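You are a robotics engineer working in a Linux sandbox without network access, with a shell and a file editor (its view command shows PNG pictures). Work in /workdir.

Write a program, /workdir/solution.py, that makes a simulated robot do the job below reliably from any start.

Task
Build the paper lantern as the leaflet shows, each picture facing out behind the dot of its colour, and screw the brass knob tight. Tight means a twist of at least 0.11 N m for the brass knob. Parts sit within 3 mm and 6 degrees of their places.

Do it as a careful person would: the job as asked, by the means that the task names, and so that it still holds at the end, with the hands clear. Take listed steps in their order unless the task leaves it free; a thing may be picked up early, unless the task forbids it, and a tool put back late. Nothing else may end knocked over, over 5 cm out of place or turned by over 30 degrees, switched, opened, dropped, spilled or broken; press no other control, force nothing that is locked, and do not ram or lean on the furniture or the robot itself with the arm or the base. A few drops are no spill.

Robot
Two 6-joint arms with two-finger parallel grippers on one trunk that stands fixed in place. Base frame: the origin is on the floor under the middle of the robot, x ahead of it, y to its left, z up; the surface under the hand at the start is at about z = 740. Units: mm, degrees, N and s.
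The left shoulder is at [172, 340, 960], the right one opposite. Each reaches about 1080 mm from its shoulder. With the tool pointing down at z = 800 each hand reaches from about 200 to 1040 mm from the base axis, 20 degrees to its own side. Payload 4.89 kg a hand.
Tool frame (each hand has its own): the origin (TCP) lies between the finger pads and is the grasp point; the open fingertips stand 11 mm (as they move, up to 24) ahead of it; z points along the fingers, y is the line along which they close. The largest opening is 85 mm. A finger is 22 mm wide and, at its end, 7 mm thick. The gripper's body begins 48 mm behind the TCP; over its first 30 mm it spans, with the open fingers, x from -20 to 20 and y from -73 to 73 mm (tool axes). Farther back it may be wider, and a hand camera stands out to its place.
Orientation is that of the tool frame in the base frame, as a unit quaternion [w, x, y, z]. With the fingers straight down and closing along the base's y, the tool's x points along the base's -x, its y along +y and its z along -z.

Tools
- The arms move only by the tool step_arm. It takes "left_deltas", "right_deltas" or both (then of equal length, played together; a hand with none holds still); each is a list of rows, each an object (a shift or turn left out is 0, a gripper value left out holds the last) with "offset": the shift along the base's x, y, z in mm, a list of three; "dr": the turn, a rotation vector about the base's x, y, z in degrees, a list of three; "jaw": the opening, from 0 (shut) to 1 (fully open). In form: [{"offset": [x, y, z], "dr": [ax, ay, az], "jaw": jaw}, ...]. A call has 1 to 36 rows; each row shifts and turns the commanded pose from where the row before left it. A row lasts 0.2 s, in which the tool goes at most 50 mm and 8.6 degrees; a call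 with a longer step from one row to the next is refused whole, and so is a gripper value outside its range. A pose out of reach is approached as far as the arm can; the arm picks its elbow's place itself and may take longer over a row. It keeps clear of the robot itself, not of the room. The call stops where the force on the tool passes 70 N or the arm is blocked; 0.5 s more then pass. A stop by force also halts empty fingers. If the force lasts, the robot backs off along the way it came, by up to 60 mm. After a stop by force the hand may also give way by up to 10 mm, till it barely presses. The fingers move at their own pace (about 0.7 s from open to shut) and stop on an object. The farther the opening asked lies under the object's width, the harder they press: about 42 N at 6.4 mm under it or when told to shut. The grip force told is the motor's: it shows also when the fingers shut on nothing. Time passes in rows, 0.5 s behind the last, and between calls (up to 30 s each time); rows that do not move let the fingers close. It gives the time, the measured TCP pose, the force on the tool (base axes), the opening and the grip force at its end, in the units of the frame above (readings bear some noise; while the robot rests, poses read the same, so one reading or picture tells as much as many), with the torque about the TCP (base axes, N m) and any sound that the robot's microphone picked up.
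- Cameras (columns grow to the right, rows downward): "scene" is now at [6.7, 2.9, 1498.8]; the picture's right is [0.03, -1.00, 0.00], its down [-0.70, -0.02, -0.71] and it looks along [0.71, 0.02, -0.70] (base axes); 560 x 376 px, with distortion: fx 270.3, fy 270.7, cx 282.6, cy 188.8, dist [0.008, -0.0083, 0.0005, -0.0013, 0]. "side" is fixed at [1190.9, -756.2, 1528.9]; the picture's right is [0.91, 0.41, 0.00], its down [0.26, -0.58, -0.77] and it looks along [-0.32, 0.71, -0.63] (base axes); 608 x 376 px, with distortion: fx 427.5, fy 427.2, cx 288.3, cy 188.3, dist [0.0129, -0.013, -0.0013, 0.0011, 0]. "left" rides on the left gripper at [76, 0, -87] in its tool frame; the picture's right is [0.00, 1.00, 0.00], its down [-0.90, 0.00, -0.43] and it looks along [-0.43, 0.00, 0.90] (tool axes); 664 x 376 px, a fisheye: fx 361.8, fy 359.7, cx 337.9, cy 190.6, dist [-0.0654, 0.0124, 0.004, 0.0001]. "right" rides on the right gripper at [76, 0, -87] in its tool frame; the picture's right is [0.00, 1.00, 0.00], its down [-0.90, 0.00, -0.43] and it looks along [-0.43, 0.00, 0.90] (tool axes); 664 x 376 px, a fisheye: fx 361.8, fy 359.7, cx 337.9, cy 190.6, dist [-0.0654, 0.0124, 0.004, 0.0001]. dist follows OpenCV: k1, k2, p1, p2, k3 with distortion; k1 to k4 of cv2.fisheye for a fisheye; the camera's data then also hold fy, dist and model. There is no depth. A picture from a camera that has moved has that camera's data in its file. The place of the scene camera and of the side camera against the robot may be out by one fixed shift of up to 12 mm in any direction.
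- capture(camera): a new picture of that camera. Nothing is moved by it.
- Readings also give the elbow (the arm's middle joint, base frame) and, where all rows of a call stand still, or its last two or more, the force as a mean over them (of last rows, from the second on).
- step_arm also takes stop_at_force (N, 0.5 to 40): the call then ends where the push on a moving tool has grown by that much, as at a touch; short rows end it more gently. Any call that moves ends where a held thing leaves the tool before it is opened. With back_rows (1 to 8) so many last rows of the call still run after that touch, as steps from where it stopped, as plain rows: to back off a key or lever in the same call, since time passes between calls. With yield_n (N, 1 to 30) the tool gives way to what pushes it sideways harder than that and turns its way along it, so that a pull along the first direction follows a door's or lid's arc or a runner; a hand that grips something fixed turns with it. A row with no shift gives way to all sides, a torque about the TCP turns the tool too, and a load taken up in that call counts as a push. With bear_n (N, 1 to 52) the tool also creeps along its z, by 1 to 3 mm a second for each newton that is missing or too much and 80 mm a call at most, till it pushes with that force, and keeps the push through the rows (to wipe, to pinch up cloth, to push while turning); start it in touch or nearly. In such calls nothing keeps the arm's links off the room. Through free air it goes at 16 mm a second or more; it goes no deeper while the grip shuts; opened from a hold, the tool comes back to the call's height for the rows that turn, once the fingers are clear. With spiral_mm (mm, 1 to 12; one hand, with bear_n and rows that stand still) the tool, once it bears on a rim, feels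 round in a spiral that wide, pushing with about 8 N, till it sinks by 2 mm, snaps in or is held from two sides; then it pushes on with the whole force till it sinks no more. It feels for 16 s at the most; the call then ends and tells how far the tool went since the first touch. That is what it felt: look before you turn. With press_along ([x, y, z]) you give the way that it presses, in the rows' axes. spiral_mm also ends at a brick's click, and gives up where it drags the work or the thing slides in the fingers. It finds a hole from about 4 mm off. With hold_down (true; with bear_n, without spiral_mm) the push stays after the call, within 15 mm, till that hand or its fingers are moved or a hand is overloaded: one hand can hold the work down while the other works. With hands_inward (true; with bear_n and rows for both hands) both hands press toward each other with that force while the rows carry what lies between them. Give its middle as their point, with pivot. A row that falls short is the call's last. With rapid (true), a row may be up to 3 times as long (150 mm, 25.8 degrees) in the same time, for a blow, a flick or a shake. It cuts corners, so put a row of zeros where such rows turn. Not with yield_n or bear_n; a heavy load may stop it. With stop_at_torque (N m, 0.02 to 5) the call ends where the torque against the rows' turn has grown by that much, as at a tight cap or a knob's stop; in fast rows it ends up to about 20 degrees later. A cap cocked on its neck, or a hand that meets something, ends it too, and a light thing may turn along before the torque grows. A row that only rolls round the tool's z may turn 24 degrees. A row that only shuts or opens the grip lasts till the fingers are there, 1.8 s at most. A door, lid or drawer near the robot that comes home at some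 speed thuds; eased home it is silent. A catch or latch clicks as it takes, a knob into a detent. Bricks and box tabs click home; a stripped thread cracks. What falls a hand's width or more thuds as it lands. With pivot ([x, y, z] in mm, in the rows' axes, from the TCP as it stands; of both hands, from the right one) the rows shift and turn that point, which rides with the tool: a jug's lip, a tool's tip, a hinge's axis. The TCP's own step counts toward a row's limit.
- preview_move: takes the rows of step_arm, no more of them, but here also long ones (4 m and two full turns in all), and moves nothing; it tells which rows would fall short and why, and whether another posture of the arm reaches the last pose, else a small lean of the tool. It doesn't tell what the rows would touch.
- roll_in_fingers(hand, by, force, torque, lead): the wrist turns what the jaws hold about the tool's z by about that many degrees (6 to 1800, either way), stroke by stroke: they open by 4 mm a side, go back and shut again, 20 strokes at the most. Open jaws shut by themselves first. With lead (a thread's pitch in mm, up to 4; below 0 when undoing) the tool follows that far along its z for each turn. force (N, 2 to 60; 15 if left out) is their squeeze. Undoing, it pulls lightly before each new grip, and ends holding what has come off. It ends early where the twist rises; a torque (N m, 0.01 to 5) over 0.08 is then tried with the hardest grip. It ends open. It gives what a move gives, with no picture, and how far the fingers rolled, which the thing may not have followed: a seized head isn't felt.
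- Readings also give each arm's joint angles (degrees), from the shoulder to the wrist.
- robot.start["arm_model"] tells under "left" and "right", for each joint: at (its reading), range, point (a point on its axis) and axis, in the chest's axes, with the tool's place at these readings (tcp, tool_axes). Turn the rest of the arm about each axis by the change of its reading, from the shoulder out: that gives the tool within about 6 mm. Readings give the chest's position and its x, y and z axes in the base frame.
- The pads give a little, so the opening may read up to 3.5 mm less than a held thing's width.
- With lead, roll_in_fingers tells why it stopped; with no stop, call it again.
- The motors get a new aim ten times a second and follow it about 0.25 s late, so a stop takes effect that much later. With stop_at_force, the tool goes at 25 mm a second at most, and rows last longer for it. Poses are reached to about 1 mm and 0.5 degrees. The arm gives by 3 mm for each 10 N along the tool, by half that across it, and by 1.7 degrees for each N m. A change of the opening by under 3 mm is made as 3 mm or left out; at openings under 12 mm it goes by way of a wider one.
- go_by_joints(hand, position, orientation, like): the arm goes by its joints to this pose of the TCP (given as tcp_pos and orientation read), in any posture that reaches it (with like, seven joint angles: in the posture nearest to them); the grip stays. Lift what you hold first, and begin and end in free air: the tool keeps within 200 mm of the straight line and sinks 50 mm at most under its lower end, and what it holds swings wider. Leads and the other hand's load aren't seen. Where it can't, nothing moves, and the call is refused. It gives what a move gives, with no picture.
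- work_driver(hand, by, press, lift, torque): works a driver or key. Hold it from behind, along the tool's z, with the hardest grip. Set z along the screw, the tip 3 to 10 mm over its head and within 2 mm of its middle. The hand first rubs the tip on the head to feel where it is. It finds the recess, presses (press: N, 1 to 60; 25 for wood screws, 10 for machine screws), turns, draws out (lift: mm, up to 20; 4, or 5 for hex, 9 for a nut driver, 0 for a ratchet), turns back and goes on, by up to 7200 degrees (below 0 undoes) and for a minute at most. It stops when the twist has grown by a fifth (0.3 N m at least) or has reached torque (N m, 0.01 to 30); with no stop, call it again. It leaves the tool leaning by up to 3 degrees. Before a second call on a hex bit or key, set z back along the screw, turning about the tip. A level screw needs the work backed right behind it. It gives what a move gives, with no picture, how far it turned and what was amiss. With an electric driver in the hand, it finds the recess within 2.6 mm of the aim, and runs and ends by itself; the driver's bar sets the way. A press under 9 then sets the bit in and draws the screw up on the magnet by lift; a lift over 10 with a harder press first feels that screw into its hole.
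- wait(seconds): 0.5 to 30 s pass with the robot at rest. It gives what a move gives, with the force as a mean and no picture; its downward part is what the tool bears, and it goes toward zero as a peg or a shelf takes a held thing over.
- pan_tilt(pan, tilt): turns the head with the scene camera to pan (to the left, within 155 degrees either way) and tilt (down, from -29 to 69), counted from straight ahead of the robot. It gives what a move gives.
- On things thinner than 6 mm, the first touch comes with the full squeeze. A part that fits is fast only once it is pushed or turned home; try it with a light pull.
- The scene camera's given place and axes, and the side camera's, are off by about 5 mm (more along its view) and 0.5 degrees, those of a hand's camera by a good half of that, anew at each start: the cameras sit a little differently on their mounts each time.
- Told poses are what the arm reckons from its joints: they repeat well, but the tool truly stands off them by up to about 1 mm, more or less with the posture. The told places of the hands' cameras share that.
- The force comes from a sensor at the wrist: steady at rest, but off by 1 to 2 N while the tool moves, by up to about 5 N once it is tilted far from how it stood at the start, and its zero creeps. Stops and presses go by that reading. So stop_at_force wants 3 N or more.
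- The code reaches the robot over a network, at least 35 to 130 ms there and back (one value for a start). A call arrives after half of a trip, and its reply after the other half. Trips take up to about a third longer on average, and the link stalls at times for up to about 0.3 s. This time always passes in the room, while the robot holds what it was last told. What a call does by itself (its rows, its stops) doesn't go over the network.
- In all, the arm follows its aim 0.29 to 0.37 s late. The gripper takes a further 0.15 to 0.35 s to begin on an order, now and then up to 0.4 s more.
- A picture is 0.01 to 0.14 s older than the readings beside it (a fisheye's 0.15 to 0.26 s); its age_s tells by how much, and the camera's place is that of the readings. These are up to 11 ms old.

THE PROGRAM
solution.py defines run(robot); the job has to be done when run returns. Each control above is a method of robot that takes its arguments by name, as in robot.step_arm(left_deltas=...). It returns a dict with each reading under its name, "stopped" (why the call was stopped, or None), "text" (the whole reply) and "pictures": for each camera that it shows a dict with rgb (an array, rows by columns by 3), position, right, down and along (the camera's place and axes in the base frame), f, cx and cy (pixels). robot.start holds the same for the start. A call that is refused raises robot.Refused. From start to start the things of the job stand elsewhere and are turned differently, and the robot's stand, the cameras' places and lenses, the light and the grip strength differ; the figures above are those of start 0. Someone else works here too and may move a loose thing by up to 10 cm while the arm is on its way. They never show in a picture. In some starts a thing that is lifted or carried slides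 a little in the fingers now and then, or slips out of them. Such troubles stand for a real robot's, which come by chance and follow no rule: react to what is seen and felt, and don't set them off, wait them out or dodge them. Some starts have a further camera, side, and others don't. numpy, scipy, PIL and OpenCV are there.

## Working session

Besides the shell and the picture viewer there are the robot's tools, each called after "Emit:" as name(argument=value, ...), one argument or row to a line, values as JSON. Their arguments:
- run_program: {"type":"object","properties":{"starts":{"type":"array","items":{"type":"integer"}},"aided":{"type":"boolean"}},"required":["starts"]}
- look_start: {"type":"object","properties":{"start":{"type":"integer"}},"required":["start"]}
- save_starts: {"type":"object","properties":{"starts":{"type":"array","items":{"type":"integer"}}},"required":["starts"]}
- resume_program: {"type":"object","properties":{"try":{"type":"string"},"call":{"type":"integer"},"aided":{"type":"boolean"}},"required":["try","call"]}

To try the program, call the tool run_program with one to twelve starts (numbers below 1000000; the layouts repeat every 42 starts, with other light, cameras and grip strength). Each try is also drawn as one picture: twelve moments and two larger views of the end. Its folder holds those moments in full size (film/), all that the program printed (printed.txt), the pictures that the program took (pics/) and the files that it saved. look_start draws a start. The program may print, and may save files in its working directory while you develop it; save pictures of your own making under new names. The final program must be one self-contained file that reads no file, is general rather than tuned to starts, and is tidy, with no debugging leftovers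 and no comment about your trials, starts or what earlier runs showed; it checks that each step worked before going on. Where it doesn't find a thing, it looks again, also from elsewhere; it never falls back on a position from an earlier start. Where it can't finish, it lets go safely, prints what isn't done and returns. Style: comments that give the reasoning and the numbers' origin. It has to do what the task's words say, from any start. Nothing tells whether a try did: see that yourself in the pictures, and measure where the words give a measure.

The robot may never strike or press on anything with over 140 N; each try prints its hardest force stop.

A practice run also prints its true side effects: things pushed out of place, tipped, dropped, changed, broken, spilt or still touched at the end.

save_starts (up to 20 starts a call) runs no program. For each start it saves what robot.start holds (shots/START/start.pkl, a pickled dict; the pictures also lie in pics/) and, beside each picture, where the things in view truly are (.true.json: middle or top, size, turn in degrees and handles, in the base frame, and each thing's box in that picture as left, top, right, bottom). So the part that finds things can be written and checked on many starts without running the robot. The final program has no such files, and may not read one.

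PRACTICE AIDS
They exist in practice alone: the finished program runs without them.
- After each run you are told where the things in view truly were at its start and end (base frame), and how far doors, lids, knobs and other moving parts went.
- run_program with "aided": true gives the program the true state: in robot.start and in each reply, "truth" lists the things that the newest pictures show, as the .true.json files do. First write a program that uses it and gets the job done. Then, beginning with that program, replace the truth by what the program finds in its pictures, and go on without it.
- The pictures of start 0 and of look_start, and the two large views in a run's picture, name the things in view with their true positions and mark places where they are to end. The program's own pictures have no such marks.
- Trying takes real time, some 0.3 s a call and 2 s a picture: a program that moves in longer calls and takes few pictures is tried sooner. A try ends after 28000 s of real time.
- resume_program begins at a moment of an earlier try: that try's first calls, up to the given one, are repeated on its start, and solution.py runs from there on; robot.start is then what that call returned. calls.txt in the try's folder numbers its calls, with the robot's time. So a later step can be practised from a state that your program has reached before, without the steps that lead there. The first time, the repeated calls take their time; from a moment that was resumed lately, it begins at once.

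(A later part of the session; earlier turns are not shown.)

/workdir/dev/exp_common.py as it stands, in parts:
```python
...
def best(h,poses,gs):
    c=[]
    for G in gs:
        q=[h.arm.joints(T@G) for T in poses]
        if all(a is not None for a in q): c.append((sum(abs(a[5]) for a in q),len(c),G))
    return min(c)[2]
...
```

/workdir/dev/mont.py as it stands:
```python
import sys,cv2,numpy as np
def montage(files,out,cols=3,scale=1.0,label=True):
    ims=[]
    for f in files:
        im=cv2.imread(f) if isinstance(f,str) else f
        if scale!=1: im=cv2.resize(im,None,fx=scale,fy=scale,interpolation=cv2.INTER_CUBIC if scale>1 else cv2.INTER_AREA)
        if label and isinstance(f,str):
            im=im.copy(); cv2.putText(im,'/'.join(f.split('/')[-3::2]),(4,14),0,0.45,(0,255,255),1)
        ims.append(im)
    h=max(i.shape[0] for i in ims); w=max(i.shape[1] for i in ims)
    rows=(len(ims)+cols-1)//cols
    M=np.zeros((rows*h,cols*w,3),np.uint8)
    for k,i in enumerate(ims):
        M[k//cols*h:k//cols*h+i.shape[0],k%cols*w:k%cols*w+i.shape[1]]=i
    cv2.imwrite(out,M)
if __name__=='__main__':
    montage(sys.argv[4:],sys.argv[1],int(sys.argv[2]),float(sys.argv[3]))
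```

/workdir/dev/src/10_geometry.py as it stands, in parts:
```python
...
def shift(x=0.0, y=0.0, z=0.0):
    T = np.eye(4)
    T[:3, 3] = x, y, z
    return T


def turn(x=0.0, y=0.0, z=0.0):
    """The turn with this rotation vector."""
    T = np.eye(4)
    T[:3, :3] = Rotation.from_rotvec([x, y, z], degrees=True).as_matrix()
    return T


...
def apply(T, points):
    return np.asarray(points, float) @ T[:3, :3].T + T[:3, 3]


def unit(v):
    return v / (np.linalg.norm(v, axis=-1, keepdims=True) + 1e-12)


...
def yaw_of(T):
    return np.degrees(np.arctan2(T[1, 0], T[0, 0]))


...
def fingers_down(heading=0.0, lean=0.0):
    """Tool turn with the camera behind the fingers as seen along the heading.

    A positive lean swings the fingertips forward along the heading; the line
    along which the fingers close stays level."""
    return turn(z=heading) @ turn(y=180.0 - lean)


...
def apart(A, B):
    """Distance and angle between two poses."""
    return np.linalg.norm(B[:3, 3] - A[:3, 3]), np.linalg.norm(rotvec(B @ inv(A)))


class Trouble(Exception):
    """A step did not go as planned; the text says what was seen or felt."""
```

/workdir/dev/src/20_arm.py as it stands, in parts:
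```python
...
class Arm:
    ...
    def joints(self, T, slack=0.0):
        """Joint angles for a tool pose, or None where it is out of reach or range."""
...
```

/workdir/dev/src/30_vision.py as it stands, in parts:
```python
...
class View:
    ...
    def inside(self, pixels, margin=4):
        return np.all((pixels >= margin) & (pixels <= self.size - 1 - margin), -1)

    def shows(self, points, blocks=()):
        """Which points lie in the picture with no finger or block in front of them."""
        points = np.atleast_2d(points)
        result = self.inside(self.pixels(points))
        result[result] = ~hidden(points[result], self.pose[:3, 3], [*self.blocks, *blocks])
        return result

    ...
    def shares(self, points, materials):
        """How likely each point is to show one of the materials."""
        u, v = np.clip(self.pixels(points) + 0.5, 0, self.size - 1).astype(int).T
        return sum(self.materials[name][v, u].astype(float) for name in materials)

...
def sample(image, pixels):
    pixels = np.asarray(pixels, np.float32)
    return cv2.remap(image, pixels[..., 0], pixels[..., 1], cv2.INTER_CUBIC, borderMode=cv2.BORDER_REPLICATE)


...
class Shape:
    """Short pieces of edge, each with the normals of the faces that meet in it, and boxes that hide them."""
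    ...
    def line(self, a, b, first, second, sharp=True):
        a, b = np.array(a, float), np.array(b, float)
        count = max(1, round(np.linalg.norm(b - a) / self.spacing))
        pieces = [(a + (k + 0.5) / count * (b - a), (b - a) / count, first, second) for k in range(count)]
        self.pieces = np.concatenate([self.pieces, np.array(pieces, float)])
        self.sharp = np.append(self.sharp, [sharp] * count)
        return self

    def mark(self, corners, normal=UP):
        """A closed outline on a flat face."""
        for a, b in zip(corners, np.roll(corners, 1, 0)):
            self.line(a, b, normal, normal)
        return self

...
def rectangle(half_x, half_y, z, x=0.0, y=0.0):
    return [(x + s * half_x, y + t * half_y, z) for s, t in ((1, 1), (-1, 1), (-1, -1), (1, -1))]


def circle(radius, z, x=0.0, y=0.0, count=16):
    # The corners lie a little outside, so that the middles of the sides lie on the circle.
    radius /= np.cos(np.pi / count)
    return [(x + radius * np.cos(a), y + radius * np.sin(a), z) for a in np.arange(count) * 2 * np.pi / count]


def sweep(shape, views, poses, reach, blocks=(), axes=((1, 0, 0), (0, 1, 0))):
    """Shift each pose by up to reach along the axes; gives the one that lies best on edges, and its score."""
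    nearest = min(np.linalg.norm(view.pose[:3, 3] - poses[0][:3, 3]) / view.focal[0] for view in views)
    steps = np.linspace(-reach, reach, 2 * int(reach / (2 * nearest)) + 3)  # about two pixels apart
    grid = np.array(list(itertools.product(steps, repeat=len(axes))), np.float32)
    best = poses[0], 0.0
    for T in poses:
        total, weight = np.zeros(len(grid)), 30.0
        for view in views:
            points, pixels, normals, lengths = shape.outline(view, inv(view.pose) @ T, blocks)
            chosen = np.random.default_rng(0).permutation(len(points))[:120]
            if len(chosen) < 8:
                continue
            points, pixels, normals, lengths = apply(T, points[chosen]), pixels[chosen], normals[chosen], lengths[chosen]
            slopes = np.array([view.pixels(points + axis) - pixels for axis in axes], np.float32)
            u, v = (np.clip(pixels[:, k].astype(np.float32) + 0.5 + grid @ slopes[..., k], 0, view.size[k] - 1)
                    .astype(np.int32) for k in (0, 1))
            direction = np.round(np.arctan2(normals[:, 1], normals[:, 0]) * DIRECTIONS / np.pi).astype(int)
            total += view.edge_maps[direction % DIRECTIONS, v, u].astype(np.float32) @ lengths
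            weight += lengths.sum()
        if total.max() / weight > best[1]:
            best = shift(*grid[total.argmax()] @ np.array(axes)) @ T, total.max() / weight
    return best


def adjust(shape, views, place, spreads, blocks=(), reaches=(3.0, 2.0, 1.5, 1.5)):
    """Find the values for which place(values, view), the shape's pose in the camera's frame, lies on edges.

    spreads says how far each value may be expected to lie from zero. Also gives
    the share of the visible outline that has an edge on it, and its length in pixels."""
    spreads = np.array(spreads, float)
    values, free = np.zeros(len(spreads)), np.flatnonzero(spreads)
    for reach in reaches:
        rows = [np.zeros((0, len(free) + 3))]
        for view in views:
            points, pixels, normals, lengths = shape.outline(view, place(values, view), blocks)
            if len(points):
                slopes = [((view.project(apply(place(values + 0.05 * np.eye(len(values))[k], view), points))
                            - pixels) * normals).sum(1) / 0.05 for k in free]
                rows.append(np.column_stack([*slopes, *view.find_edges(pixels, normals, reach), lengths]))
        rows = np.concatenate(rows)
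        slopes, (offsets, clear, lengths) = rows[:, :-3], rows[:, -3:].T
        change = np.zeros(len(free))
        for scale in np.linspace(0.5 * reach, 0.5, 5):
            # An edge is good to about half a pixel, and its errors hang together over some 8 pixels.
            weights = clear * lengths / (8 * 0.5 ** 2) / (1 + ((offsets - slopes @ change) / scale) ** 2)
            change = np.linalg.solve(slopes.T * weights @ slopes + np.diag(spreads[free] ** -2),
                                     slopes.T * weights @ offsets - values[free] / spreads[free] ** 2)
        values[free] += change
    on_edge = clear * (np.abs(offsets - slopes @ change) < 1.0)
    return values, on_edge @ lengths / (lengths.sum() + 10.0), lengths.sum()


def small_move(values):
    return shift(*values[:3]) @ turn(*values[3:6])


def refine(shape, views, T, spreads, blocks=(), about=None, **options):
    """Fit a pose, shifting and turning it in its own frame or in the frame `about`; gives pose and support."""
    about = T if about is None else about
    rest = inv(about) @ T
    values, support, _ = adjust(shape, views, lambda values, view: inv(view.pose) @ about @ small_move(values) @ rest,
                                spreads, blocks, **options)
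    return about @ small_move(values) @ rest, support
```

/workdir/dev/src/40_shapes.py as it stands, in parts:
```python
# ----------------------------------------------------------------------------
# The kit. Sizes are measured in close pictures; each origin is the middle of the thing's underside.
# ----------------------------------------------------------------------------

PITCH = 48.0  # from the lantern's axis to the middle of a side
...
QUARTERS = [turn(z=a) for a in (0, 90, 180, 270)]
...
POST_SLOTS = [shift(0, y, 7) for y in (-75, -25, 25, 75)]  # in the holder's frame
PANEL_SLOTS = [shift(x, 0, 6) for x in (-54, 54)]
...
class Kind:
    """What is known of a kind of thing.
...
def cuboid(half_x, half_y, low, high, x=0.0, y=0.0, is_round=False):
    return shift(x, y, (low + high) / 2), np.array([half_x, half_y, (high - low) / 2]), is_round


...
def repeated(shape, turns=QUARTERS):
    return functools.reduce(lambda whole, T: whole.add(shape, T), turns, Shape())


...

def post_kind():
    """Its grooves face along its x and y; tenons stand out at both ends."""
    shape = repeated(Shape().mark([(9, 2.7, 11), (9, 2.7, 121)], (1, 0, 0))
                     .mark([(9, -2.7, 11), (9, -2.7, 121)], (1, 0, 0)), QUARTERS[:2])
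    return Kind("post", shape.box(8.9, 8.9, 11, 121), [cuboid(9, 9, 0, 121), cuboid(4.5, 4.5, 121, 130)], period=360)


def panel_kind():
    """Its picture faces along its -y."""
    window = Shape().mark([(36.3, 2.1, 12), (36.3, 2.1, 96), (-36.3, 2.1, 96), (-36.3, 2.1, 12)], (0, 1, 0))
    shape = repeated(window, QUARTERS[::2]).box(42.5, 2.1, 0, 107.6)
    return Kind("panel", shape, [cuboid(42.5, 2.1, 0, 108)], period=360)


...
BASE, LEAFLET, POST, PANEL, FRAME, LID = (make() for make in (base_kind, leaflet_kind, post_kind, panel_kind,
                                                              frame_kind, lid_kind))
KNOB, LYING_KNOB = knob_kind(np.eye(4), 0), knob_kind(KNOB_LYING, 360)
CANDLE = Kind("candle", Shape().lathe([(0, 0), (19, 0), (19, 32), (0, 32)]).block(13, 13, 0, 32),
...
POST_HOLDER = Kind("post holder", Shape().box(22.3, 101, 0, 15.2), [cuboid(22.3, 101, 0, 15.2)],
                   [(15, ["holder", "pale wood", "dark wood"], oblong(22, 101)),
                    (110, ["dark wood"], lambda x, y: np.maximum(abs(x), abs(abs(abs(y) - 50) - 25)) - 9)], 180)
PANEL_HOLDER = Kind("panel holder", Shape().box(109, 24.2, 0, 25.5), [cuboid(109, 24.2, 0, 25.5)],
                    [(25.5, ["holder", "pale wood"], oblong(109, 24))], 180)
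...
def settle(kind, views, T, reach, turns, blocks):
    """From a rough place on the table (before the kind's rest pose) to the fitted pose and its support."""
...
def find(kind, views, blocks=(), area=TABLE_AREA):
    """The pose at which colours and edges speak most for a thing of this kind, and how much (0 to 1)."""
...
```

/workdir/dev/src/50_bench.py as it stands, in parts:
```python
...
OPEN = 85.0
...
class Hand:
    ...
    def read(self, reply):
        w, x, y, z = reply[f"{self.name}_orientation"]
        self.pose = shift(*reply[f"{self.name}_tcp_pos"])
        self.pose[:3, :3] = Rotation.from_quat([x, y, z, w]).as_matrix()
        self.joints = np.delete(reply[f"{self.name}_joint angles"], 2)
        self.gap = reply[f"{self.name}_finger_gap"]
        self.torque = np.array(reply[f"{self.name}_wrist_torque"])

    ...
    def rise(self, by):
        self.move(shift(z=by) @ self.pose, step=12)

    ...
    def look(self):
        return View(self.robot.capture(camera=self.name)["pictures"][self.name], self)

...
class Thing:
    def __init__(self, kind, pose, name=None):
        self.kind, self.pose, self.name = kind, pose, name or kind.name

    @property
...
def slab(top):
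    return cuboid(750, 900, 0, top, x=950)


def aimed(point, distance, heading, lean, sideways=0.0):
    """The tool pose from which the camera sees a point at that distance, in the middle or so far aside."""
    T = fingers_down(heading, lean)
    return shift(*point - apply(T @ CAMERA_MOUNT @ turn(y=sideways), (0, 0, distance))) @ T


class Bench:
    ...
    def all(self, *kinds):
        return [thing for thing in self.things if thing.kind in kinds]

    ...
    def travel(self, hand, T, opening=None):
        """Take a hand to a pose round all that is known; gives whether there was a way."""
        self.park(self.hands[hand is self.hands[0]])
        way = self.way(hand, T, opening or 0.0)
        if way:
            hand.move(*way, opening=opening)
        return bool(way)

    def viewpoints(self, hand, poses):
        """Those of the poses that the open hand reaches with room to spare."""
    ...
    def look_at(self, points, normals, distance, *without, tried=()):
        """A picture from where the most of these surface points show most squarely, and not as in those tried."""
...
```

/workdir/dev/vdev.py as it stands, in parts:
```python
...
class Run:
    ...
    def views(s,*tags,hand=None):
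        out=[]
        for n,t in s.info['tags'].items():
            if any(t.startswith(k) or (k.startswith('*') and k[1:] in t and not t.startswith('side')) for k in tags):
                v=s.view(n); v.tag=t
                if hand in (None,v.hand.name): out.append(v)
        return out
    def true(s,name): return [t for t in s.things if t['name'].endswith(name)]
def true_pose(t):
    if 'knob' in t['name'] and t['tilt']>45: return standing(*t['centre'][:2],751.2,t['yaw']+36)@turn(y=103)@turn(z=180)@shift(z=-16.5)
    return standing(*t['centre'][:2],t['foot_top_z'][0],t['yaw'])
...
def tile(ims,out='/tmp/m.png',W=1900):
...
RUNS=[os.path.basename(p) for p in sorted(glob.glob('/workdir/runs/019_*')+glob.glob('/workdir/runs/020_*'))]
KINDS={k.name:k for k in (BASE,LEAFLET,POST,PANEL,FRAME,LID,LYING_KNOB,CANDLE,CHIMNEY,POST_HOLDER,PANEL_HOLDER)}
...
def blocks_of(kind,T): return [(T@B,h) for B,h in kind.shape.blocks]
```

```bash
cd /workdir/dev; python3 - <<'E'
p='/workdir/dev/src/40_shapes.py'; s=open(p).read()
a=s.index('def post_kind'); b=s.index('def panel_kind')
s=s[:a]+'''def post_kind(grooves=QUARTERS[:2]):
    """Its grooves face along its x and y; tenons stand out at both ends."""
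    groove = Shape().mark([(9, 2.7, 11), (9, 2.7, 121), (9, -2.7, 121), (9, -2.7, 11)], (1, 0, 0))
    return Kind("post", repeated(groove, grooves).box(8.9, 8.9, 11, 121),
                [cuboid(9, 9, 0, 121), cuboid(4.5, 4.5, 121, 130)], period=360)


'''+s[b:]
s=s.replace('''KNOB, LYING_KNOB =''','''PLAIN_POST = post_kind(grooves=())  # stands for a post until its grooves have been seen
KNOB, LYING_KNOB =''')
s=s.replace('''

# ----------------------------------------------------------------------------
# Finding things''','''

def filled(holder, parts):
    """The kind of a holder with these parts (kind, pose in the holder's frame) standing in it."""
    shape = Shape().add(holder.shape, np.eye(4))
    for kind, T in parts:
        shape.add(kind.shape, T)
    return Kind(holder.name, shape, holder.solids, holder.patches, holder.period)


# ----------------------------------------------------------------------------
# Finding things''')
open(p,'w').write(s+'\n')
E
cat > t_find.py <<'E'
exec(open('/workdir/dev/vdev.py').read())
KINDS['post holder']=filled(POST_HOLDER,[(PLAIN_POST,S) for S in POST_SLOTS]); KINDS['panel holder']=filled(PANEL_HOLDER,[(PANEL,S) for S in PANEL_SLOTS])
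for name in RUNS[int(sys.argv[1])::2]:
    r=Run(name); vs=r.views('survey'); bl=[]; out=[]; t0=time.time()
    for k in ('base','leaflet','post holder','panel holder','panel holder'):
        K=KINDS[k]; T,sc=find(K,vs,bl)
        t=min(r.true(k),key=lambda t:np.linalg.norm(true_pose(t)[:2,3]-T[:2,3])); D=K.rest@inv(true_pose(t))@T@inv(K.rest); p=K.period or 1e-3
        bl+=[(T@B,h+(10 if k=='leaflet' else 8)) for B,h,_ in K.solids]+blocks_of(K,T)
        out.append('%s %.2f(%.2f) %.0f/%.0f'%(k[:2]+k[-1:],sc,find(K,vs,bl)[1] if 'holder' in k else 0,np.linalg.norm(D[:2,3]),(yaw_of(D)+p/2)%p-p/2))
    print(name[9:],' '.join(out),'%.0fs'%(time.time()-t0),flush=True)
E
export OMP_NUM_THREADS=1 OPENBLAS_NUM_THREADS=1; python3 t_find.py 0 & python3 t_find.py 1; wait
```

```text
100 bae 0.73(0.00) 1/0 let 0.45(0.00) 0/-0 por 0.34(0.12) 3/-1 par 0.45(0.45) 1/-0 par 0.45(0.20) 0/1 14s
166 bae 0.67(0.00) 1/-0 let 0.41(0.00) 0/-0 por 0.38(0.09) 0/0 par 0.37(0.37) 3/-0 par 0.37(0.14) 3/-1 16s
77 bae 0.69(0.00) 1/-0 let 0.33(0.00) 2/-1 por 0.32(0.13) 1/1 par 0.42(0.41) 1/0 par 0.41(0.14) 0/-0 15s
94 bae 0.65(0.00) 1/0 let 0.43(0.00) 1/-1 por 0.29(0.10) 3/-0 par 0.43(0.35) 0/-0 par 0.35(0.20) 1/0 15s
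126 bae 0.78(0.00) 1/0 let 0.53(0.00) 0/0 por 0.42(0.10) 1/-0 par 0.53(0.40) 1/0 par 0.40(0.16) 1/-0 14s
138 bae 0.74(0.00) 1/0 let 0.49(0.00) 1/-0 por 0.40(0.09) 0/0 par 0.42(0.40) 1/-0 par 0.40(0.13) 2/0 15s
150 bae 0.63(0.00) 0/0 let 0.32(0.00) 2/1 por 0.37(0.10) 1/-0 par 0.41(0.37) 1/0 par 0.37(0.19) 2/1 14s
157 bae 0.69(0.00) 1/0 let 0.42(0.00) 1/-0 por 0.47(0.09) 1/1 par 0.45(0.40) 1/-0 par 0.40(0.11) 1/1 15s
160 bae 0.79(0.00) 1/-0 let 0.50(0.00) 1/-0 por 0.44(0.10) 0/-0 par 0.48(0.45) 1/-1 par 0.45(0.18) 1/0 12s
165 bae 0.80(0.00) 0/0 let 0.50(0.00) 1/-0 por 0.43(0.11) 0/0 par 0.50(0.42) 1/0 par 0.42(0.17) 1/-0 13s
178 bae 0.71(0.00) 2/-0 let 0.56(0.00) 3/-1 por 0.37(0.13) 3/-1 par 0.46(0.38) 3/-1 par 0.38(0.14) 4/-0 14s
208 bae 0.64(0.00) 1/-0 let 0.35(0.00) 2/-0 por 0.40(0.10) 0/0 par 0.43(0.39) 2/-0 par 0.39(0.16) 2/-0 14s
```

```bash
cd /workdir/dev; cat > src/70_survey.py <<'E'
# ----------------------------------------------------------------------------
# Looking over the table
# ----------------------------------------------------------------------------

SURE = 0.2  # things that are there score 0.3 to 0.8 in find, look-alikes under 0.2
# Measured tints of the panels' plain backs, and the hues (angles from that tint) of the dots and pictures.
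PLAIN = np.array([0.22, -0.01])
HUES = {"green": 200, "purple": 80, "red": 10, "yellow": -82}


def walls_at(right, left):
    return [cuboid(1500, 100, 0, 2500, y=y) for y in (right - 100, left + 100)]


def overview(bench, aside=0):
    """Pictures from high up that cover the table about twice over, each hand taking its own half."""
    views = []
    for hand in bench.hands:
        for x, y, z, lean in ((520, 140, 1120, -10), (730, 140, 1075, -5), (760, 420, 1075, -10), (500, 420, 1110, -10)):
            if bench.travel(hand, shift(x - aside, (y - aside) * hand.arm.side, z) @ fingers_down(0, lean), OPEN):
                views.append(hand.look())
    return views


def table_ends(views):
    """The least and the greatest y at which the green top is seen."""
    x, y = np.meshgrid(np.arange(400.0, 1000, 20), np.arange(-900.0, 901, 10), indexing="ij")
    points, green = np.stack([x.ravel(), y.ravel(), np.full(x.size, TABLE)], -1), np.zeros(x.size, bool)
    for view in views:
        green |= view.shows(points) & (view.shares(points, ["table"]) > 0.5)
    ends = y[0][green.reshape(x.shape).mean(0) > 0.3]
    return ends.min(initial=-560), ends.max(initial=560)


def cover(things):
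    """Boxes that keep the things, with some room round them, out of a search for something else."""
    return [(T, half + 8) for thing in things for T, half, _ in thing.solids]


def discover(bench, kind):
    """The pose of a thing not yet known; where it does not show well enough, the table is seen from elsewhere."""
    for aside in (70, -50, 120, None):
        pose, score = find(kind, bench.views, cover(bench.things))
        if score > SURE:
            return pose
        if aside is not None:
            bench.views += overview(bench, aside)
    raise Trouble(f"no {kind.name} is to be seen")


def calibrate(bench, hand, base):
    """Measure how the camera sits on the hand, and the base's pose, from six pictures of the base."""
    options = bench.viewpoints(hand, [aimed(apply(base.pose, (0, 0, BASE_TOP)), *aim) for aim in itertools.product(
        (280, 310, 350), range(0, 360, 30), (-20, 0, 20))])
    poses = [min(options, key=lambda T: apart(T, fingers_down())[1] + T[2, 3] / 4)] if options else []
    while 0 < len(poses) < 6:
        # The more the tool's turn differs between the pictures, the better the two errors come apart.
        poses.append(max(options, key=lambda T: min(min(apart(T, other)[1], 100) + 50 * np.linalg.norm(
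            T[:3, 2] - other[:3, 2]) for other in poses) - T[2, 3] / 4))
    views, seen = [], []
    for T in sorted(poses, key=lambda T: hand.arm.joints(T)[5]):
        if bench.travel(hand, T, OPEN):
            view = hand.look()
            ray = unit(base.pose[:3, 3] - view.pose[:3, 3])
            guesses = [shift(*depth * ray) @ base.pose @ turn(z=a) for a in (-1.5, 0, 1.5) for depth in range(-8, 9, 4)]
            pose, _ = sweep(BASE.shape, [view], guesses, 12)
            pose, support = refine(BASE.shape, [view], pose, [5, 5, 5, 1, 1, 2], reaches=(4, 3, 2, 1.5))
            if support > 0.4:
                views.append(view)
                seen.append(apply(inv(view.told) @ pose, rectangle(60, 60, BASE_TOP)))
    if len(views) < 3:
        raise Trouble(f"the {hand.name} camera does not get a good sight of the base")

    # The first six values move the camera on its mount, the other six the base.
    def misfits(values):
        corners = apply(base.pose @ small_move(values[6:]), rectangle(60, 60, BASE_TOP))
        gaps = [apply(view.told @ small_move(values[:6]), points) - corners for view, points in zip(views, seen)]
        return np.r_[np.ravel(gaps), values / [10, 10, 10, 1, 1, 1, 20, 20, 2, 0.2, 0.2, 10]]

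    values = optimize.least_squares(misfits, np.zeros(12), loss="soft_l1").x
    hand.camera_error, base.pose = small_move(values[:6]), base.pose @ small_move(values[6:])
    values, _ = adjust(BASE.shape, views, lambda values, view: inv(view.pose @ small_move(values[:6]))
                       @ base.pose @ small_move(values[6:]), [3, 3, 3, 0.5, 0.5, 0.5, 3, 3, 0.5, 0.05, 0.05, 2])
    hand.camera_error, base.pose = hand.camera_error @ small_move(values[:6]), base.pose @ small_move(values[6:])
    return views


def colour_at(views, points, normal, blocks):
    """The tint of a flat patch, counted from the plain one, and how well it was seen (1 is a good sight)."""
    total, weight = np.zeros(2), 1e-6
    for view in views:
        facing = unit(view.pose[:3, 3] - points.mean(0)) @ normal
        seen = view.shows(points, blocks)
        if facing > 0.2 and seen.mean() > 0.3:
            worth = seen.mean() ** 2 * min(facing / 0.5, 1) * 300 / np.linalg.norm(view.pose[:3, 3] - points.mean(0))
            total += worth * (sample(view.tints, view.pixels(points[seen])[None])[0, :, :2].mean(0) - PLAIN)
            weight += worth
    return total / weight, weight


def name_colours(tints):
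    """The four colours' names, shared out over four tints so that the hues agree best."""
    hues = np.radians(list(HUES.values()))
    match = unit(np.array(tints)) @ [np.cos(hues), np.sin(hues)]
    return [list(HUES)[k] for k in optimize.linear_sum_assignment(match, maximize=True)[1]]


def read_dots(base, views):
    """For each colour, the turn from the base's x to its dot."""
    tints = [colour_at(views, apply(base.pose @ T, circle(2.5, DOT[2], DOT[0])), UP, [])[0] for T in QUARTERS]
    return dict(zip(name_colours(tints), QUARTERS))


def read_picture(bench, panel, views):
    """Turn a panel's pose so that its picture faces along -y; gives the picture's tint."""
    window = [(x, -2.2, z) for x in range(-30, 31, 4) for z in range(28, 91, 4)]
    faces = [(apply(panel.pose @ T, window), -(panel.pose @ T)[:3, 1]) for T in QUARTERS[::2]]
    tried = []
    for _ in range(5):
        tints, weights = zip(*(colour_at(views, *face, bench.blocks(panel)) for face in faces))
        # Pictures lie 0.25 and more from the plain tint, backs under 0.08.
        strengths = np.linalg.norm(tints, axis=1)
        front = np.argmax(strengths)
        if strengths[front] > 0.13 and weights[front] > 0.5:
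            panel.pose = panel.pose @ QUARTERS[2 * front]
            return tints[front]
        points, normal = faces[front if strengths[front] > 0.13 else np.argmin(weights)]
        tried.append(bench.look_at(points, normal, 250, panel, tried=tried))
        views.append(tried[-1])
    raise Trouble("a panel's picture cannot be made out")


def groove_vote(view, face, blocks):
    """About 1 where this view shows a groove in the face at +x of the pose, -1 where it is plain, 0 if unclear."""
    lines = [apply(face, [(9, y, z) for z in range(30, 111, 4)]) for y in (0, -5.8, 5.8)]
    seen = np.all([view.shows(line, blocks) for line in lines], 0)
    if seen.sum() < 6 or (view.pose[:3, 3] - lines[0][0]) @ face[:3, 0] < 0:
        return 0.0
    pixels = np.array([view.pixels(line[seen]) for line in lines])
    middle, *flanks = sample(view.tints, pixels)[..., 2]
    across = unit(pixels[0, -1] - pixels[0, 0])[::-1] * [1, -1]
    width = np.median(abs((pixels[1] - pixels[0]) @ across))
    # A groove is darker than both its flanks by 0.3 and more, and shows once these lie 2 to 4 pixels from it.
    darker = np.median(np.minimum(*flanks) - middle)
    return np.clip((darker - 0.18) / 0.15, -1, 1) * np.clip(width / 3 - 0.5, 0, 1) * min(seen.sum() / 14, 1)


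def read_grooves(bench, post, views):
    """Turn a post's pose so that its grooves face along x and y. Of two opposite faces just one has a groove."""
    blocks, votes, tried, fresh = bench.blocks(post), np.zeros(4), [], list(views)
    for _ in range(6):
        for view in fresh:
            pose, support = refine(PLAIN_POST.shape, [view], post.pose, [1.5, 1.5, 0, 0, 0, 1], blocks)
            votes += [groove_vote(view, pose @ T, blocks) * (support > 0.3) for T in QUARTERS]
        way = votes[:2] - votes[2:]
        if abs(way).min() > 0.9:
            post.kind, post.pose = POST, post.pose @ turn(z=np.degrees(np.arctan2(*np.sign(way)[::-1])) - 45)
            return
        faces = [post.pose @ T for k, T in enumerate(QUARTERS) if abs(way[k % 2]) <= 0.9 for _ in range(5)]
        points = np.array([apply(face, (9.5, 0, 30 + 20 * (k % 5))) for k, face in enumerate(faces)])
        fresh = [bench.look_at(points, np.array(faces)[:, :3, 0], 230, tried=tried)]
        tried += fresh
        views += fresh
    raise Trouble("a post's grooves cannot be made out")


def survey(bench):
    """Find every thing, which way the posts and panels face, and the dots; gives the dots."""
    for hand in bench.hands:
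        hand.rise(max(1110 - hand.pose[2, 3], 0))
    # Until it is found, the leaflet, 270 mm high, may stand anywhere before the robot.
    bench.unknown, bench.walls = [cuboid(535, 420, TABLE, TABLE + 270, x=765)], walls_at(-560, 560)
    bench.views = overview(bench)
    right, left = table_ends(bench.views)
    bench.walls = walls_at(right - 30, left + 30)  # a wall may stand behind either end of the table
    for kind in (BASE, LEAFLET):
        bench.things.append(Thing(kind, discover(bench, kind)))
    base, leaflet = bench.things
    bench.unknown = [slab(TABLE + 140)]  # no part is taller than a post in its holder
    close = [view for hand in bench.hands[::-1] for view in calibrate(bench, hand, base)]
    leaflet.pose = settle(LEAFLET, bench.views, leaflet.pose, 8, (-1, 0, 1), [])[0]
    for holder, part, slots in [(POST_HOLDER, PLAIN_POST, POST_SLOTS)] + 2 * [(PANEL_HOLDER, PANEL, PANEL_SLOTS)]:
        rack = Thing(holder, discover(bench, filled(holder, [(part, T) for T in slots])))
        bench.things += [rack] + [Thing(part, rack.pose @ T, rests_on=rack) for T in slots]
    for kind in (FRAME, LID, CANDLE, CHIMNEY, LYING_KNOB):
        bench.things.append(Thing(kind, discover(bench, kind)))
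    bench.unknown = []
    views = list(bench.views)
    for post in bench.all(PLAIN_POST):
        read_grooves(bench, post, views)
    panels = bench.all(PANEL)
    for panel, colour in zip(panels, name_colours([read_picture(bench, panel, views) for panel in panels])):
        panel.name = f"{colour} panel"
    return read_dots(base, close)
E
python3 - <<'E'
p='/workdir/dev/src/30_vision.py'; s=open(p).read()
s=s.replace('''the share of the visible outline that has an edge on it, and its length in pixels."""''','''their support: the share of the visible outline that has an edge on it."""''')
s=s.replace("(lengths.sum() + 10.0), lengths.sum()","(lengths.sum() + 10.0)").replace("values, support, _ = adjust(shape, views, lambda values, view: inv(view.pose) @ about @ small_move(values) @ rest,\n                                spreads","values, support = adjust(shape, views, lambda values, view: inv(view.pose) @ about @ small_move(values) @ rest,\n                             spreads")
s=s.replace('''        if total.max() / weight > best[1]:
''','''        total *= 1 - 0.15 * (grid ** 2).sum(1) / reach ** 2  # of two fits that are as good, the nearer wins
        if total.max() / weight > best[1]:
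''')
open(p,'w').write(s)
p='/workdir/dev/src/50_bench.py'; s=open(p).read()
s=s.replace('''    def __init__(self, kind, pose, name=None):
        self.kind, self.pose, self.name = kind, pose, name or kind.name
''','''    def __init__(self, kind, pose, name=None, rests_on=None):
        self.kind, self.pose, self.name, self.rests_on = kind, pose, name or kind.name, rests_on
''')
open(p,'w').write(s)
E
cat > t_class.py <<'E'
exec(open('/workdir/dev/vdev.py').read())
class FB(Bench):
    def __init__(s): s.things=[]
for name in RUNS[int(sys.argv[1])::2]:
    r=Run(name); b=FB(); vs=r.views('survey'); side=r.views('side'); cal=r.views('calib')
    for t in r.things:
        for k,K in KINDS.items():
            if t['name'].endswith(k): b.things.append(Thing(K,true_pose(t),t['name']))
    base=b.all(BASE)[0]
    print(name,'ends',np.array(table_ends(vs))-base.pose[1,3],[ (k,round(yaw_of(v))) for k,v in read_dots(base,cal).items()])
    for p in b.all(PANEL):
        window = [(x, -2.2, z) for x in range(-30, 31, 4) for z in range(28, 91, 4)]
        faces = [(apply(p.pose @ T, window), -(p.pose @ T)[:3, 1]) for T in QUARTERS[::2]]
        print('   ',p.name[:3],*['%.2f %4.0f w%.1f |'%(np.linalg.norm(t),np.degrees(np.arctan2(t[1],t[0])),w) for V in (vs,side) for f in faces for t,w in [colour_at(V,*f,b.blocks(p))]])
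    o=[]
    for p in b.all(POST):
        bl=b.blocks(p); v=np.zeros((2,4))
        for k,V in enumerate((vs,side)):
            for view in V:
                pose,su=refine(PLAIN_POST.shape,[view],p.pose@shift(1,-1),[1.5,1.5,0,0,0,1],bl); v[k]+=[groove_vote(view,pose@T,bl)*(su>0.3) for T in QUARTERS]
        o.append(' '.join('%.1f'%a for a in v[0])+' / '+' '.join('%.1f'%a for a in v[1]))
    print('   ',' | '.join(o),flush=True)
E
export OMP_NUM_THREADS=1 OPENBLAS_NUM_THREADS=1; python3 t_class.py 0 >/tmp/a & python3 t_class.py 1 > /tmp/b; wait; cat /tmp/a /tmp/b
```

```text
019_start100 ends [-640.  660.] [('red', 0), ('green', 90), ('purple', 180), ('yellow', -90)]
    yel 0.00    0 w0.0 | 0.06  -40 w1.3 | 0.00    0 w0.0 | 0.00    0 w0.0 |
    red 0.00    0 w0.0 | 0.03  -67 w0.6 | 0.00    0 w0.0 | 0.00    0 w0.0 |
    gre 0.00    0 w0.0 | 0.05  -47 w1.1 | 0.00    0 w0.0 | 0.00    0 w0.0 |
    pur 0.00    0 w0.0 | 0.06  -39 w0.7 | 0.00    0 w0.0 | 0.00    0 w0.0 |
    0.6 1.3 -1.9 0.0 / 0.0 0.0 0.0 0.0 | 0.0 1.0 -0.9 -1.9 / 0.0 0.0 0.0 0.0 | 0.1 0.0 -1.0 -0.7 / 0.0 0.0 0.0 0.0 | -0.2 -1.0 -1.3 -1.5 / 0.0 0.0 0.0 0.0
019_start77 ends [-640.  650.] [('red', 0), ('green', 90), ('purple', 180), ('yellow', -90)]
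    yel 0.00    0 w0.0 | 0.03   66 w0.6 | 0.00    0 w0.0 | 0.00    0 w0.0 |
    red 0.00    0 w0.0 | 0.02 -136 w0.8 | 0.00    0 w0.0 | 0.00    0 w0.0 |
    gre 0.00    0 w0.0 | 0.04  111 w0.4 | 0.00    0 w0.0 | 0.00    0 w0.0 |
    pur 0.00    0 w0.0 | 0.02  -75 w0.9 | 0.00    0 w0.0 | 0.00    0 w0.0 |
    0.0 0.7 -0.2 0.0 / 0.0 0.0 0.0 0.0 | 0.0 0.0 -0.8 -0.2 / 0.0 0.0 0.0 0.0 | 0.5 0.0 0.0 -1.5 / 0.0 0.0 0.0 0.0 | 0.0 0.0 -1.7 -0.6 / 0.0 0.0 0.0 0.0
020_start126 ends [-640.  650.] [('red', 0), ('green', 90), ('purple', 180), ('yellow', -90)]
    yel 0.00    0 w0.0 | 0.07  -30 w1.6 | 0.31  -85 w2.2 | 0.00    0 w0.0 |
    red 0.00    0 w0.0 | 0.03 -136 w0.9 | 0.32   12 w1.5 | 0.00    0 w0.0 |
    gre 0.00    0 w0.0 | 0.07  -38 w1.6 | 0.23 -178 w1.8 | 0.00    0 w0.0 |
    pur 0.00    0 w0.0 | 0.03  -70 w0.8 | 0.43   80 w2.0 | 0.00    0 w0.0 |
    0.0 1.0 -0.2 0.0 / 1.0 0.7 -1.0 0.0 | 0.0 0.0 -1.0 -0.7 / 0.0 1.0 0.0 -0.9 | -0.3 0.0 0.0 -1.0 / 1.0 0.7 -1.0 0.0 | 0.0 0.0 -1.4 -2.0 / 1.7 1.0 0.0 -0.7
020_start150 ends [-640.  650.] [('red', 0), ('green', 90), ('purple', 180), ('yellow', -90)]
    yel 0.00    0 w0.0 | 0.03  -49 w1.4 | 0.37  -87 w1.2 | 0.00    0 w0.0 |
    red 0.00    0 w0.0 | 0.02 -131 w0.6 | 0.31   21 w1.2 | 0.00    0 w0.0 |
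    gre 0.00    0 w0.0 | 0.03  -61 w1.0 | 0.27 -173 w1.2 | 0.00    0 w0.0 |
    pur 0.00    0 w0.0 | 0.02  -90 w0.8 | 0.47   83 w2.0 | 0.00    0 w0.0 |
    1.0 1.2 -0.6 0.0 / 1.0 1.5 -1.0 0.0 | 0.0 0.8 -1.7 -0.8 / 0.0 1.0 -0.1 -0.8 | 1.0 0.0 -1.5 -1.5 / 1.0 0.0 -1.0 0.0 | 0.5 1.6 -1.2 -1.1 / 1.5 1.0 0.0 -0.9
020_start160 ends [-640.  660.] [('red', 0), ('green', 90), ('purple', 180), ('yellow', -90)]
    yel 0.00    0 w0.0 | 0.02  -11 w1.7 | 0.32  -87 w1.2 | 0.03  -20 w1.1 |
    red 0.20   23 w0.1 | 0.04  -61 w0.4 | 0.29   16 w1.2 | 0.00    0 w0.0 |
    gre 0.00    0 w0.0 | 0.02  -14 w1.4 | 0.28  176 w1.2 | 0.02  -23 w0.9 |
    pur 0.38   85 w0.3 | 0.04  -63 w0.3 | 0.46   83 w1.2 | 0.00    0 w0.0 |
    0.1 1.1 -0.6 0.0 / 1.0 1.3 -1.0 0.0 | 0.7 0.7 -1.9 -0.7 / 0.0 1.0 0.0 -0.7 | 1.1 0.1 -0.8 -1.6 / 1.0 0.0 -1.0 0.0 | 0.0 0.0 -1.3 -1.3 / 1.3 1.0 0.0 -0.8
020_start178 ends [-650.  640.] [('red', 0), ('green', 90), ('purple', 180), ('yellow', -90)]
    yel 0.28  -82 w1.4 | 0.02  126 w0.3 | 0.44  -84 w1.2 | 0.00    0 w0.0 |
    red 0.24   26 w1.4 | 0.00    0 w0.0 | 0.31   19 w1.5 | 0.00    0 w0.0 |
    gre 0.21 -173 w1.0 | 0.00    0 w0.0 | 0.26 -168 w1.2 | 0.00    0 w0.0 |
    pur 0.41   86 w2.2 | 0.00    0 w0.0 | 0.47   83 w1.3 | 0.00    0 w0.0 |
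    0.0 0.9 -3.1 -0.7 / 1.0 1.4 -1.0 0.0 | -0.1 0.0 0.0 -2.2 / 0.0 1.0 -0.3 -0.7 | -0.9 1.4 0.0 0.0 / 1.0 0.3 -1.0 0.0 | -0.7 0.0 0.0 -1.2 / 1.5 1.0 0.0 -0.9
019_start166 ends [-650.  660.] [('red', 0), ('green', 90), ('purple', 180), ('yellow', -90)]
    yel 0.00    0 w0.0 | 0.03  -19 w0.6 | 0.00    0 w0.0 | 0.00    0 w0.0 |
    red 0.00    0 w0.0 | 0.03 -120 w1.3 | 0.00    0 w0.0 | 0.00    0 w0.0 |
    gre 0.00    0 w0.0 | 0.01  -58 w0.1 | 0.00    0 w0.0 | 0.00    0 w0.0 |
    pur 0.00    0 w0.0 | 0.03  -85 w1.7 | 0.00    0 w0.0 | 0.00    0 w0.0 |
    0.0 0.5 -0.5 0.0 / 0.0 0.0 0.0 0.0 | 0.0 0.0 -0.7 -0.5 / 0.0 0.0 0.0 0.0 | -0.3 0.0 0.0 -1.2 / 0.0 0.0 0.0 0.0 | 0.0 0.2 -2.5 -1.1 / 0.0 0.0 0.0 0.0
019_start94 ends [-650.  640.] [('red', 0), ('green', 90), ('purple', 180), ('yellow', -90)]
    yel 0.30  -83 w1.4 | 0.02   90 w0.4 | 0.00    0 w0.0 | 0.00    0 w0.0 |
    red 0.25   25 w1.4 | 0.00    0 w0.0 | 0.00    0 w0.0 | 0.00    0 w0.0 |
    gre 0.24 -170 w1.0 | 0.00    0 w0.0 | 0.00    0 w0.0 | 0.00    0 w0.0 |
    pur 0.42   86 w2.3 | 0.00    0 w0.0 | 0.00    0 w0.0 | 0.00    0 w0.0 |
    0.0 0.7 -3.1 -0.5 / 0.0 0.0 0.0 0.0 | -0.8 0.0 0.0 -2.3 / 0.0 0.0 0.0 0.0 | -0.7 0.1 0.0 0.0 / 0.0 0.0 0.0 0.0 | -1.0 0.0 0.0 -1.1 / 0.0 0.0 0.0 0.0
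020_start138 ends [-650.  650.] [('red', 0), ('green', 90), ('purple', 180), ('yellow', -90)]
    yel 0.00    0 w0.0 | 0.02    6 w1.1 | 0.31  -88 w0.9 | 0.00    0 w0.0 |
    red 0.00    0 w0.0 | 0.02 -175 w1.5 | 0.28   27 w1.2 | 0.00    0 w0.0 |
    gre 0.00    0 w0.0 | 0.02   18 w1.4 | 0.26 -179 w0.9 | 0.00    0 w0.0 |
    pur 0.00    0 w0.0 | 0.02  -55 w1.0 | 0.50   87 w1.2 | 0.00    0 w0.0 |
    0.3 1.0 -0.2 0.0 / 1.0 1.5 -1.0 0.0 | 0.0 0.6 -1.6 -0.2 / 0.0 1.0 -0.1 -0.7 | 0.5 0.0 -1.0 -1.9 / 1.0 0.0 -1.0 0.0 | 0.0 0.5 -1.7 -0.5 / 0.3 -1.0 0.0 -0.8
020_start157 ends [-640.  640.] [('red', 0), ('green', 90), ('purple', 180), ('yellow', -90)]
    yel 0.00    0 w0.0 | 0.02   44 w0.3 | 0.37  -85 w1.0 | 0.00    0 w0.0 |
    red 0.18   22 w0.3 | 0.03  -35 w1.3 | 0.33   20 w1.2 | 0.00    0 w0.0 |
    gre 0.00    0 w0.0 | 0.03  113 w0.7 | 0.25 -163 w0.9 | 0.00    0 w0.0 |
    pur 0.00    0 w0.0 | 0.03  -36 w1.5 | 0.48   80 w1.2 | 0.00    0 w0.0 |
    0.0 1.2 -0.4 0.0 / 1.0 1.4 -1.0 0.0 | 0.0 0.0 -1.3 -0.4 / 0.0 1.0 0.0 -0.8 | 0.7 0.0 0.0 -1.2 / 1.0 0.0 -1.0 0.0 | 0.0 0.0 -2.0 -1.0 / 1.8 1.0 0.0 -0.7
020_start165 ends [-640.  660.] [('red', 0), ('green', 90), ('purple', 180), ('yellow', -90)]
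    yel 0.00    0 w0.0 | 0.06  -47 w0.9 | 0.45  -83 w1.2 | 0.00    0 w0.0 |
    red 0.24   25 w0.4 | 0.02 -113 w0.8 | 0.29   17 w1.2 | 0.00    0 w0.0 |
    gre 0.00    0 w0.0 | 0.05  -53 w0.8 | 0.26 -164 w1.2 | 0.00    0 w0.0 |
    pur 0.40   84 w0.3 | 0.03  -62 w0.9 | 0.45   81 w2.0 | 0.00    0 w0.0 |
    0.8 0.6 -1.5 0.0 / 1.0 1.4 -1.0 0.0 | 0.0 0.3 -1.0 -1.7 / 0.0 1.0 -0.3 -0.8 | 0.6 0.0 -1.0 -0.5 / 1.0 0.3 -1.0 0.0 | 0.2 0.3 -0.8 -2.0 / 1.4 1.0 0.0 -1.0
020_start208 ends [-640.  660.] [('red', 0), ('green', 90), ('purple', 180), ('yellow', -90)]
    yel 0.00    0 w0.0 | 0.03  -59 w0.6 | 0.45  -83 w1.1 | 0.00    0 w0.0 |
    red 0.00    0 w0.0 | 0.04 -121 w1.4 | 0.29   17 w1.2 | 0.00    0 w0.0 |
    gre 0.00    0 w0.0 | 0.02  -96 w0.1 | 0.28 -162 w1.1 | 0.00    0 w0.0 |
    pur 0.00    0 w0.0 | 0.04  -90 w1.7 | 0.45   84 w2.0 | 0.00    0 w0.0 |
    0.0 0.5 -0.4 0.0 / 1.0 1.4 -1.0 0.0 | 0.0 0.0 -0.7 -0.4 / 0.0 1.0 -0.0 -0.8 | -0.3 0.0 -0.0 -0.8 / 1.0 -0.0 -1.0 0.0 | 0.0 0.1 -2.4 -1.2 / -0.2 -1.0 0.0 -0.7
```

```bash
cd /workdir/dev; cat > /tmp/t2.py <<'E'
exec(open('/workdir/dev/vdev.py').read())
class FB(Bench):
    def __init__(s): s.things=[]
ims=[]
for name in ['020_start208','020_start138','019_start100','020_start178','019_start94']:
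    r=Run(name); b=FB(); vs=r.views('survey'); side=r.views('side')
    for t in r.things:
        for k,K in KINDS.items():
            if t['name'].endswith(k): b.things.append(Thing(K,true_pose(t),t['name']))
    for p in b.all(POST):
        bl=b.blocks(p)
        for view in vs+side:
            pose,su=refine(PLAIN_POST.shape,[view],p.pose@shift(1,-1),[1.5,1.5,0,0,0,1],bl)
            for T in QUARTERS[:2]:
                v=groove_vote(view,pose@T,bl)
                if v<-0.4 and su>0.3:
                    g=np.array([[ (9,y,z) for y in np.arange(-16,16,0.25)] for z in np.arange(135,0,-0.5)])
                    im=sample(view.rgb,view.pixels(apply(pose@T,g)))[...,::-1]; im=np.clip(im*1.6,0,255).astype(np.uint8)
                    cv2.putText(im,'%.1f'%v,(0,12),0,.45,(0,255,255)); im[:,[28,100]]=0; ims.append(im)
                    print(name,view.tag,v,su,(inv(p.pose)@pose)[:3,3],apply(inv(pose@T),view.pose[:3,3]))
tile(ims)
E
python3 /tmp/t2.py
```

```text
020_start208 side post holder 2 -0.8258992365816742 0.4448066709110977 [2.78 1.22 0.  ] [ 79.72 125.97 277.5 ]
020_start208 side post holder 2 -1.0 0.4448066709110977 [2.78 1.22 0.  ] [125.97 -79.72 277.5 ]
020_start138 side post holder 3 -0.5674232572892133 0.4512116866550797 [ 1.62 -0.72  0.  ] [ 63.27 128.29 276.88]
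020_start138 side post holder 3 -1.0 0.4512116866550797 [ 1.62 -0.72  0.  ] [128.29 -63.27 276.88]
019_start100 survey -0.5784680569203121 0.8600299105099412 [-0.12 -1.54  0.  ] [470.14  24.53 419.74]
019_start100 survey -1.0 0.47476698953935653 [1.52 1.37 0.  ] [ 88.36 -42.61 421.53]
020_start178 survey -0.47742262467219243 0.763197460668905 [-0.17  4.47  0.  ] [650.14  74.55 474.69]
020_start178 survey -0.9414461851119995 0.8745504561417519 [-1.31  2.02  0.  ] [319.53  -9.13 416.  ]
020_start178 survey -0.732952356338501 0.7983618281403269 [1.06 1.23 0.  ] [100.91 -42.59 422.14]
019_start94 survey -0.8014230173551147 0.7974298204372365 [-1.16 -0.67  0.  ] [ 247.77 -132.2   461.68]
019_start94 survey -0.4817776720533532 0.8981649789773497 [-0.33 -0.2   0.  ] [650.16  79.19 467.62]
019_start94 survey -0.7080248594284058 0.8115773072886138 [-0.96 -2.79  0.  ] [319.33  -3.5  420.64]
019_start94 survey -0.7866173722357617 0.6148986689866933 [ 0.8  -1.92  0.  ] [ 298.56 -132.53  461.68]
019_start94 survey -0.737501135531595 0.7016075077193799 [-0.1  -1.93  0.  ] [ 348.21 -127.65  461.68]
```

View /tmp/m.png

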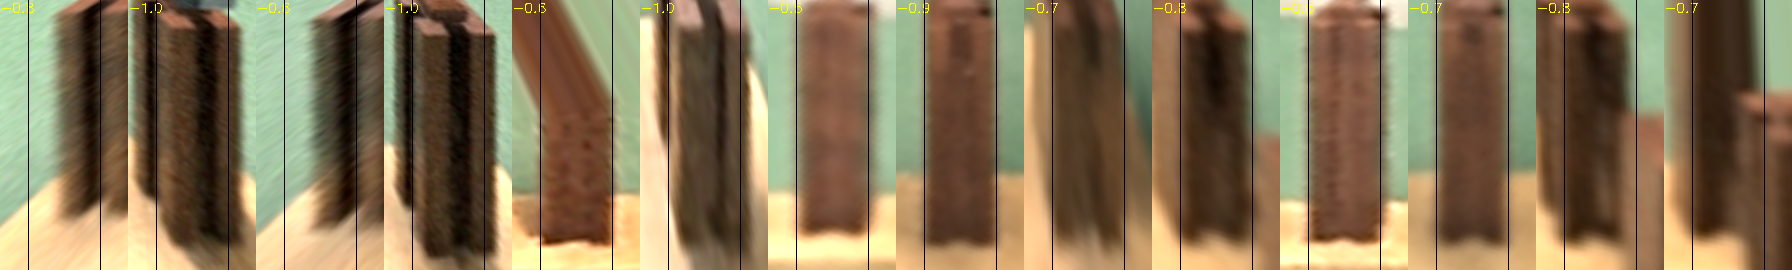

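```bash
cd /workdir/dev; cat > /tmp/t2.py <<'E'
exec(open('/workdir/dev/vdev.py').read())
class FB(Bench):
    def __init__(s): s.things=[]
out=[]
for name in RUNS:
    r=Run(name); b=FB(); vs=r.views('survey','side','grooved')
    for t in r.things:
        for k,K in KINDS.items():
            if t['name'].endswith(k): b.things.append(Thing(K,true_pose(t),t['name']))
    for p in b.all(POST):
        bl=b.blocks(p)
        for view in vs:
            if not view.inside(view.pixels(apply(p.pose,(0,0,80)))): continue
            pose,_=sweep(PLAIN_POST.shape,[view],[p.pose@shift(1,-1)],4,bl)
            pose,su=refine(PLAIN_POST.shape,[view],pose,[1,1,0,0,0,1],bl)
            for k,T in enumerate(QUARTERS):
                face=pose@T; eye=apply(inv(face),view.pose[:3,3])-[9,0,70]
                g=apply(face,np.array([[(9,y,z) for y in np.arange(-7,7.1,1)] for z in range(30,119,4)]))
                seen=view.shows(g.reshape(-1,3),bl).reshape(g.shape[:2]).all(1)
                if eye[0]<0 or seen.sum()<6: continue
                px=view.pixels(g[seen]); prof=np.median(sample(view.tints,px)[...,2],0)
                across=unit(px[-1,7]-px[0,7])[::-1]*[1,-1]; width=np.median(abs((px[:,13]-px[:,7])@across))
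                val=max(min(prof[:j].max(),prof[j+1:].max())-prof[j] for j in range(4,11))
                out.append((k<2,val,width,abs(np.degrees(np.arctan2(eye[1],eye[0]))),su,seen.sum(),np.linalg.norm(eye)))
out=np.array(out); np.save('/tmp/g.npy',out)
for lo,hi in ((0,2),(2,3),(3,4),(4,6),(6,30)):
  for a,b in ((0,20),(20,60),(60,90)):
    m=(out[:,2]>=lo)&(out[:,2]<hi)&(out[:,3]>=a)&(out[:,3]<b)&(out[:,4]>0.4)
    G,P=out[m&(out[:,0]==1),1],out[m&(out[:,0]==0),1]
    print('w',lo,hi,'az',a,b,'groove',len(G),np.percentile(G,[0,5,25,50]) if len(G) else '','plain',len(P),np.percentile(P,[50,95,99,100]) if len(P) else '')
print(np.percentile(out[:,4],[1,5,25,50]))
E
python3 /tmp/t2.py
```

```text
w 0 2 az 0 20 groove 0  plain 0 
w 0 2 az 20 60 groove 2 [-0.    0.04  0.2   0.4 ] plain 8 [0.14 0.23 0.24 0.24]
w 0 2 az 60 90 groove 50 [-0.03 -0.02 -0.    0.01] plain 61 [-0.    0.1   0.14  0.14]
w 2 3 az 0 20 groove 0  plain 1 [0.07 0.07 0.07 0.07]
w 2 3 az 20 60 groove 14 [0.15 0.2  0.47 0.58] plain 40 [0.07 0.14 0.21 0.23]
w 2 3 az 60 90 groove 14 [0.26 0.28 0.33 0.62] plain 13 [0.   0.06 0.06 0.06]
w 3 4 az 0 20 groove 4 [0.12 0.13 0.14 0.2 ] plain 13 [0.12 0.16 0.16 0.16]
w 3 4 az 20 60 groove 22 [0.16 0.32 0.51 0.62] plain 26 [0.1  0.15 0.18 0.18]
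w 3 4 az 60 90 groove 18 [0.56 0.57 0.83 1.15] plain 7 [0.04 0.06 0.06 0.06]
w 4 6 az 0 20 groove 12 [0.13 0.16 0.24 0.5 ] plain 28 [0.09 0.19 0.21 0.22]
w 4 6 az 20 60 groove 46 [0.19 0.31 0.51 0.91] plain 38 [0.07 0.15 0.17 0.17]
w 4 6 az 60 90 groove 24 [0.65 0.75 1.01 1.36] plain 11 [0.03 0.06 0.06 0.06]
w 6 30 az 0 20 groove 56 [0.36 0.42 0.64 0.87] plain 73 [0.04 0.08 0.1  0.1 ]
w 6 30 az 20 60 groove 60 [0.59 0.71 0.96 1.09] plain 42 [0.05 0.08 0.09 0.09]
w 6 30 az 60 90 groove 0  plain 0 
[0.64 0.7  0.79 0.85]
```

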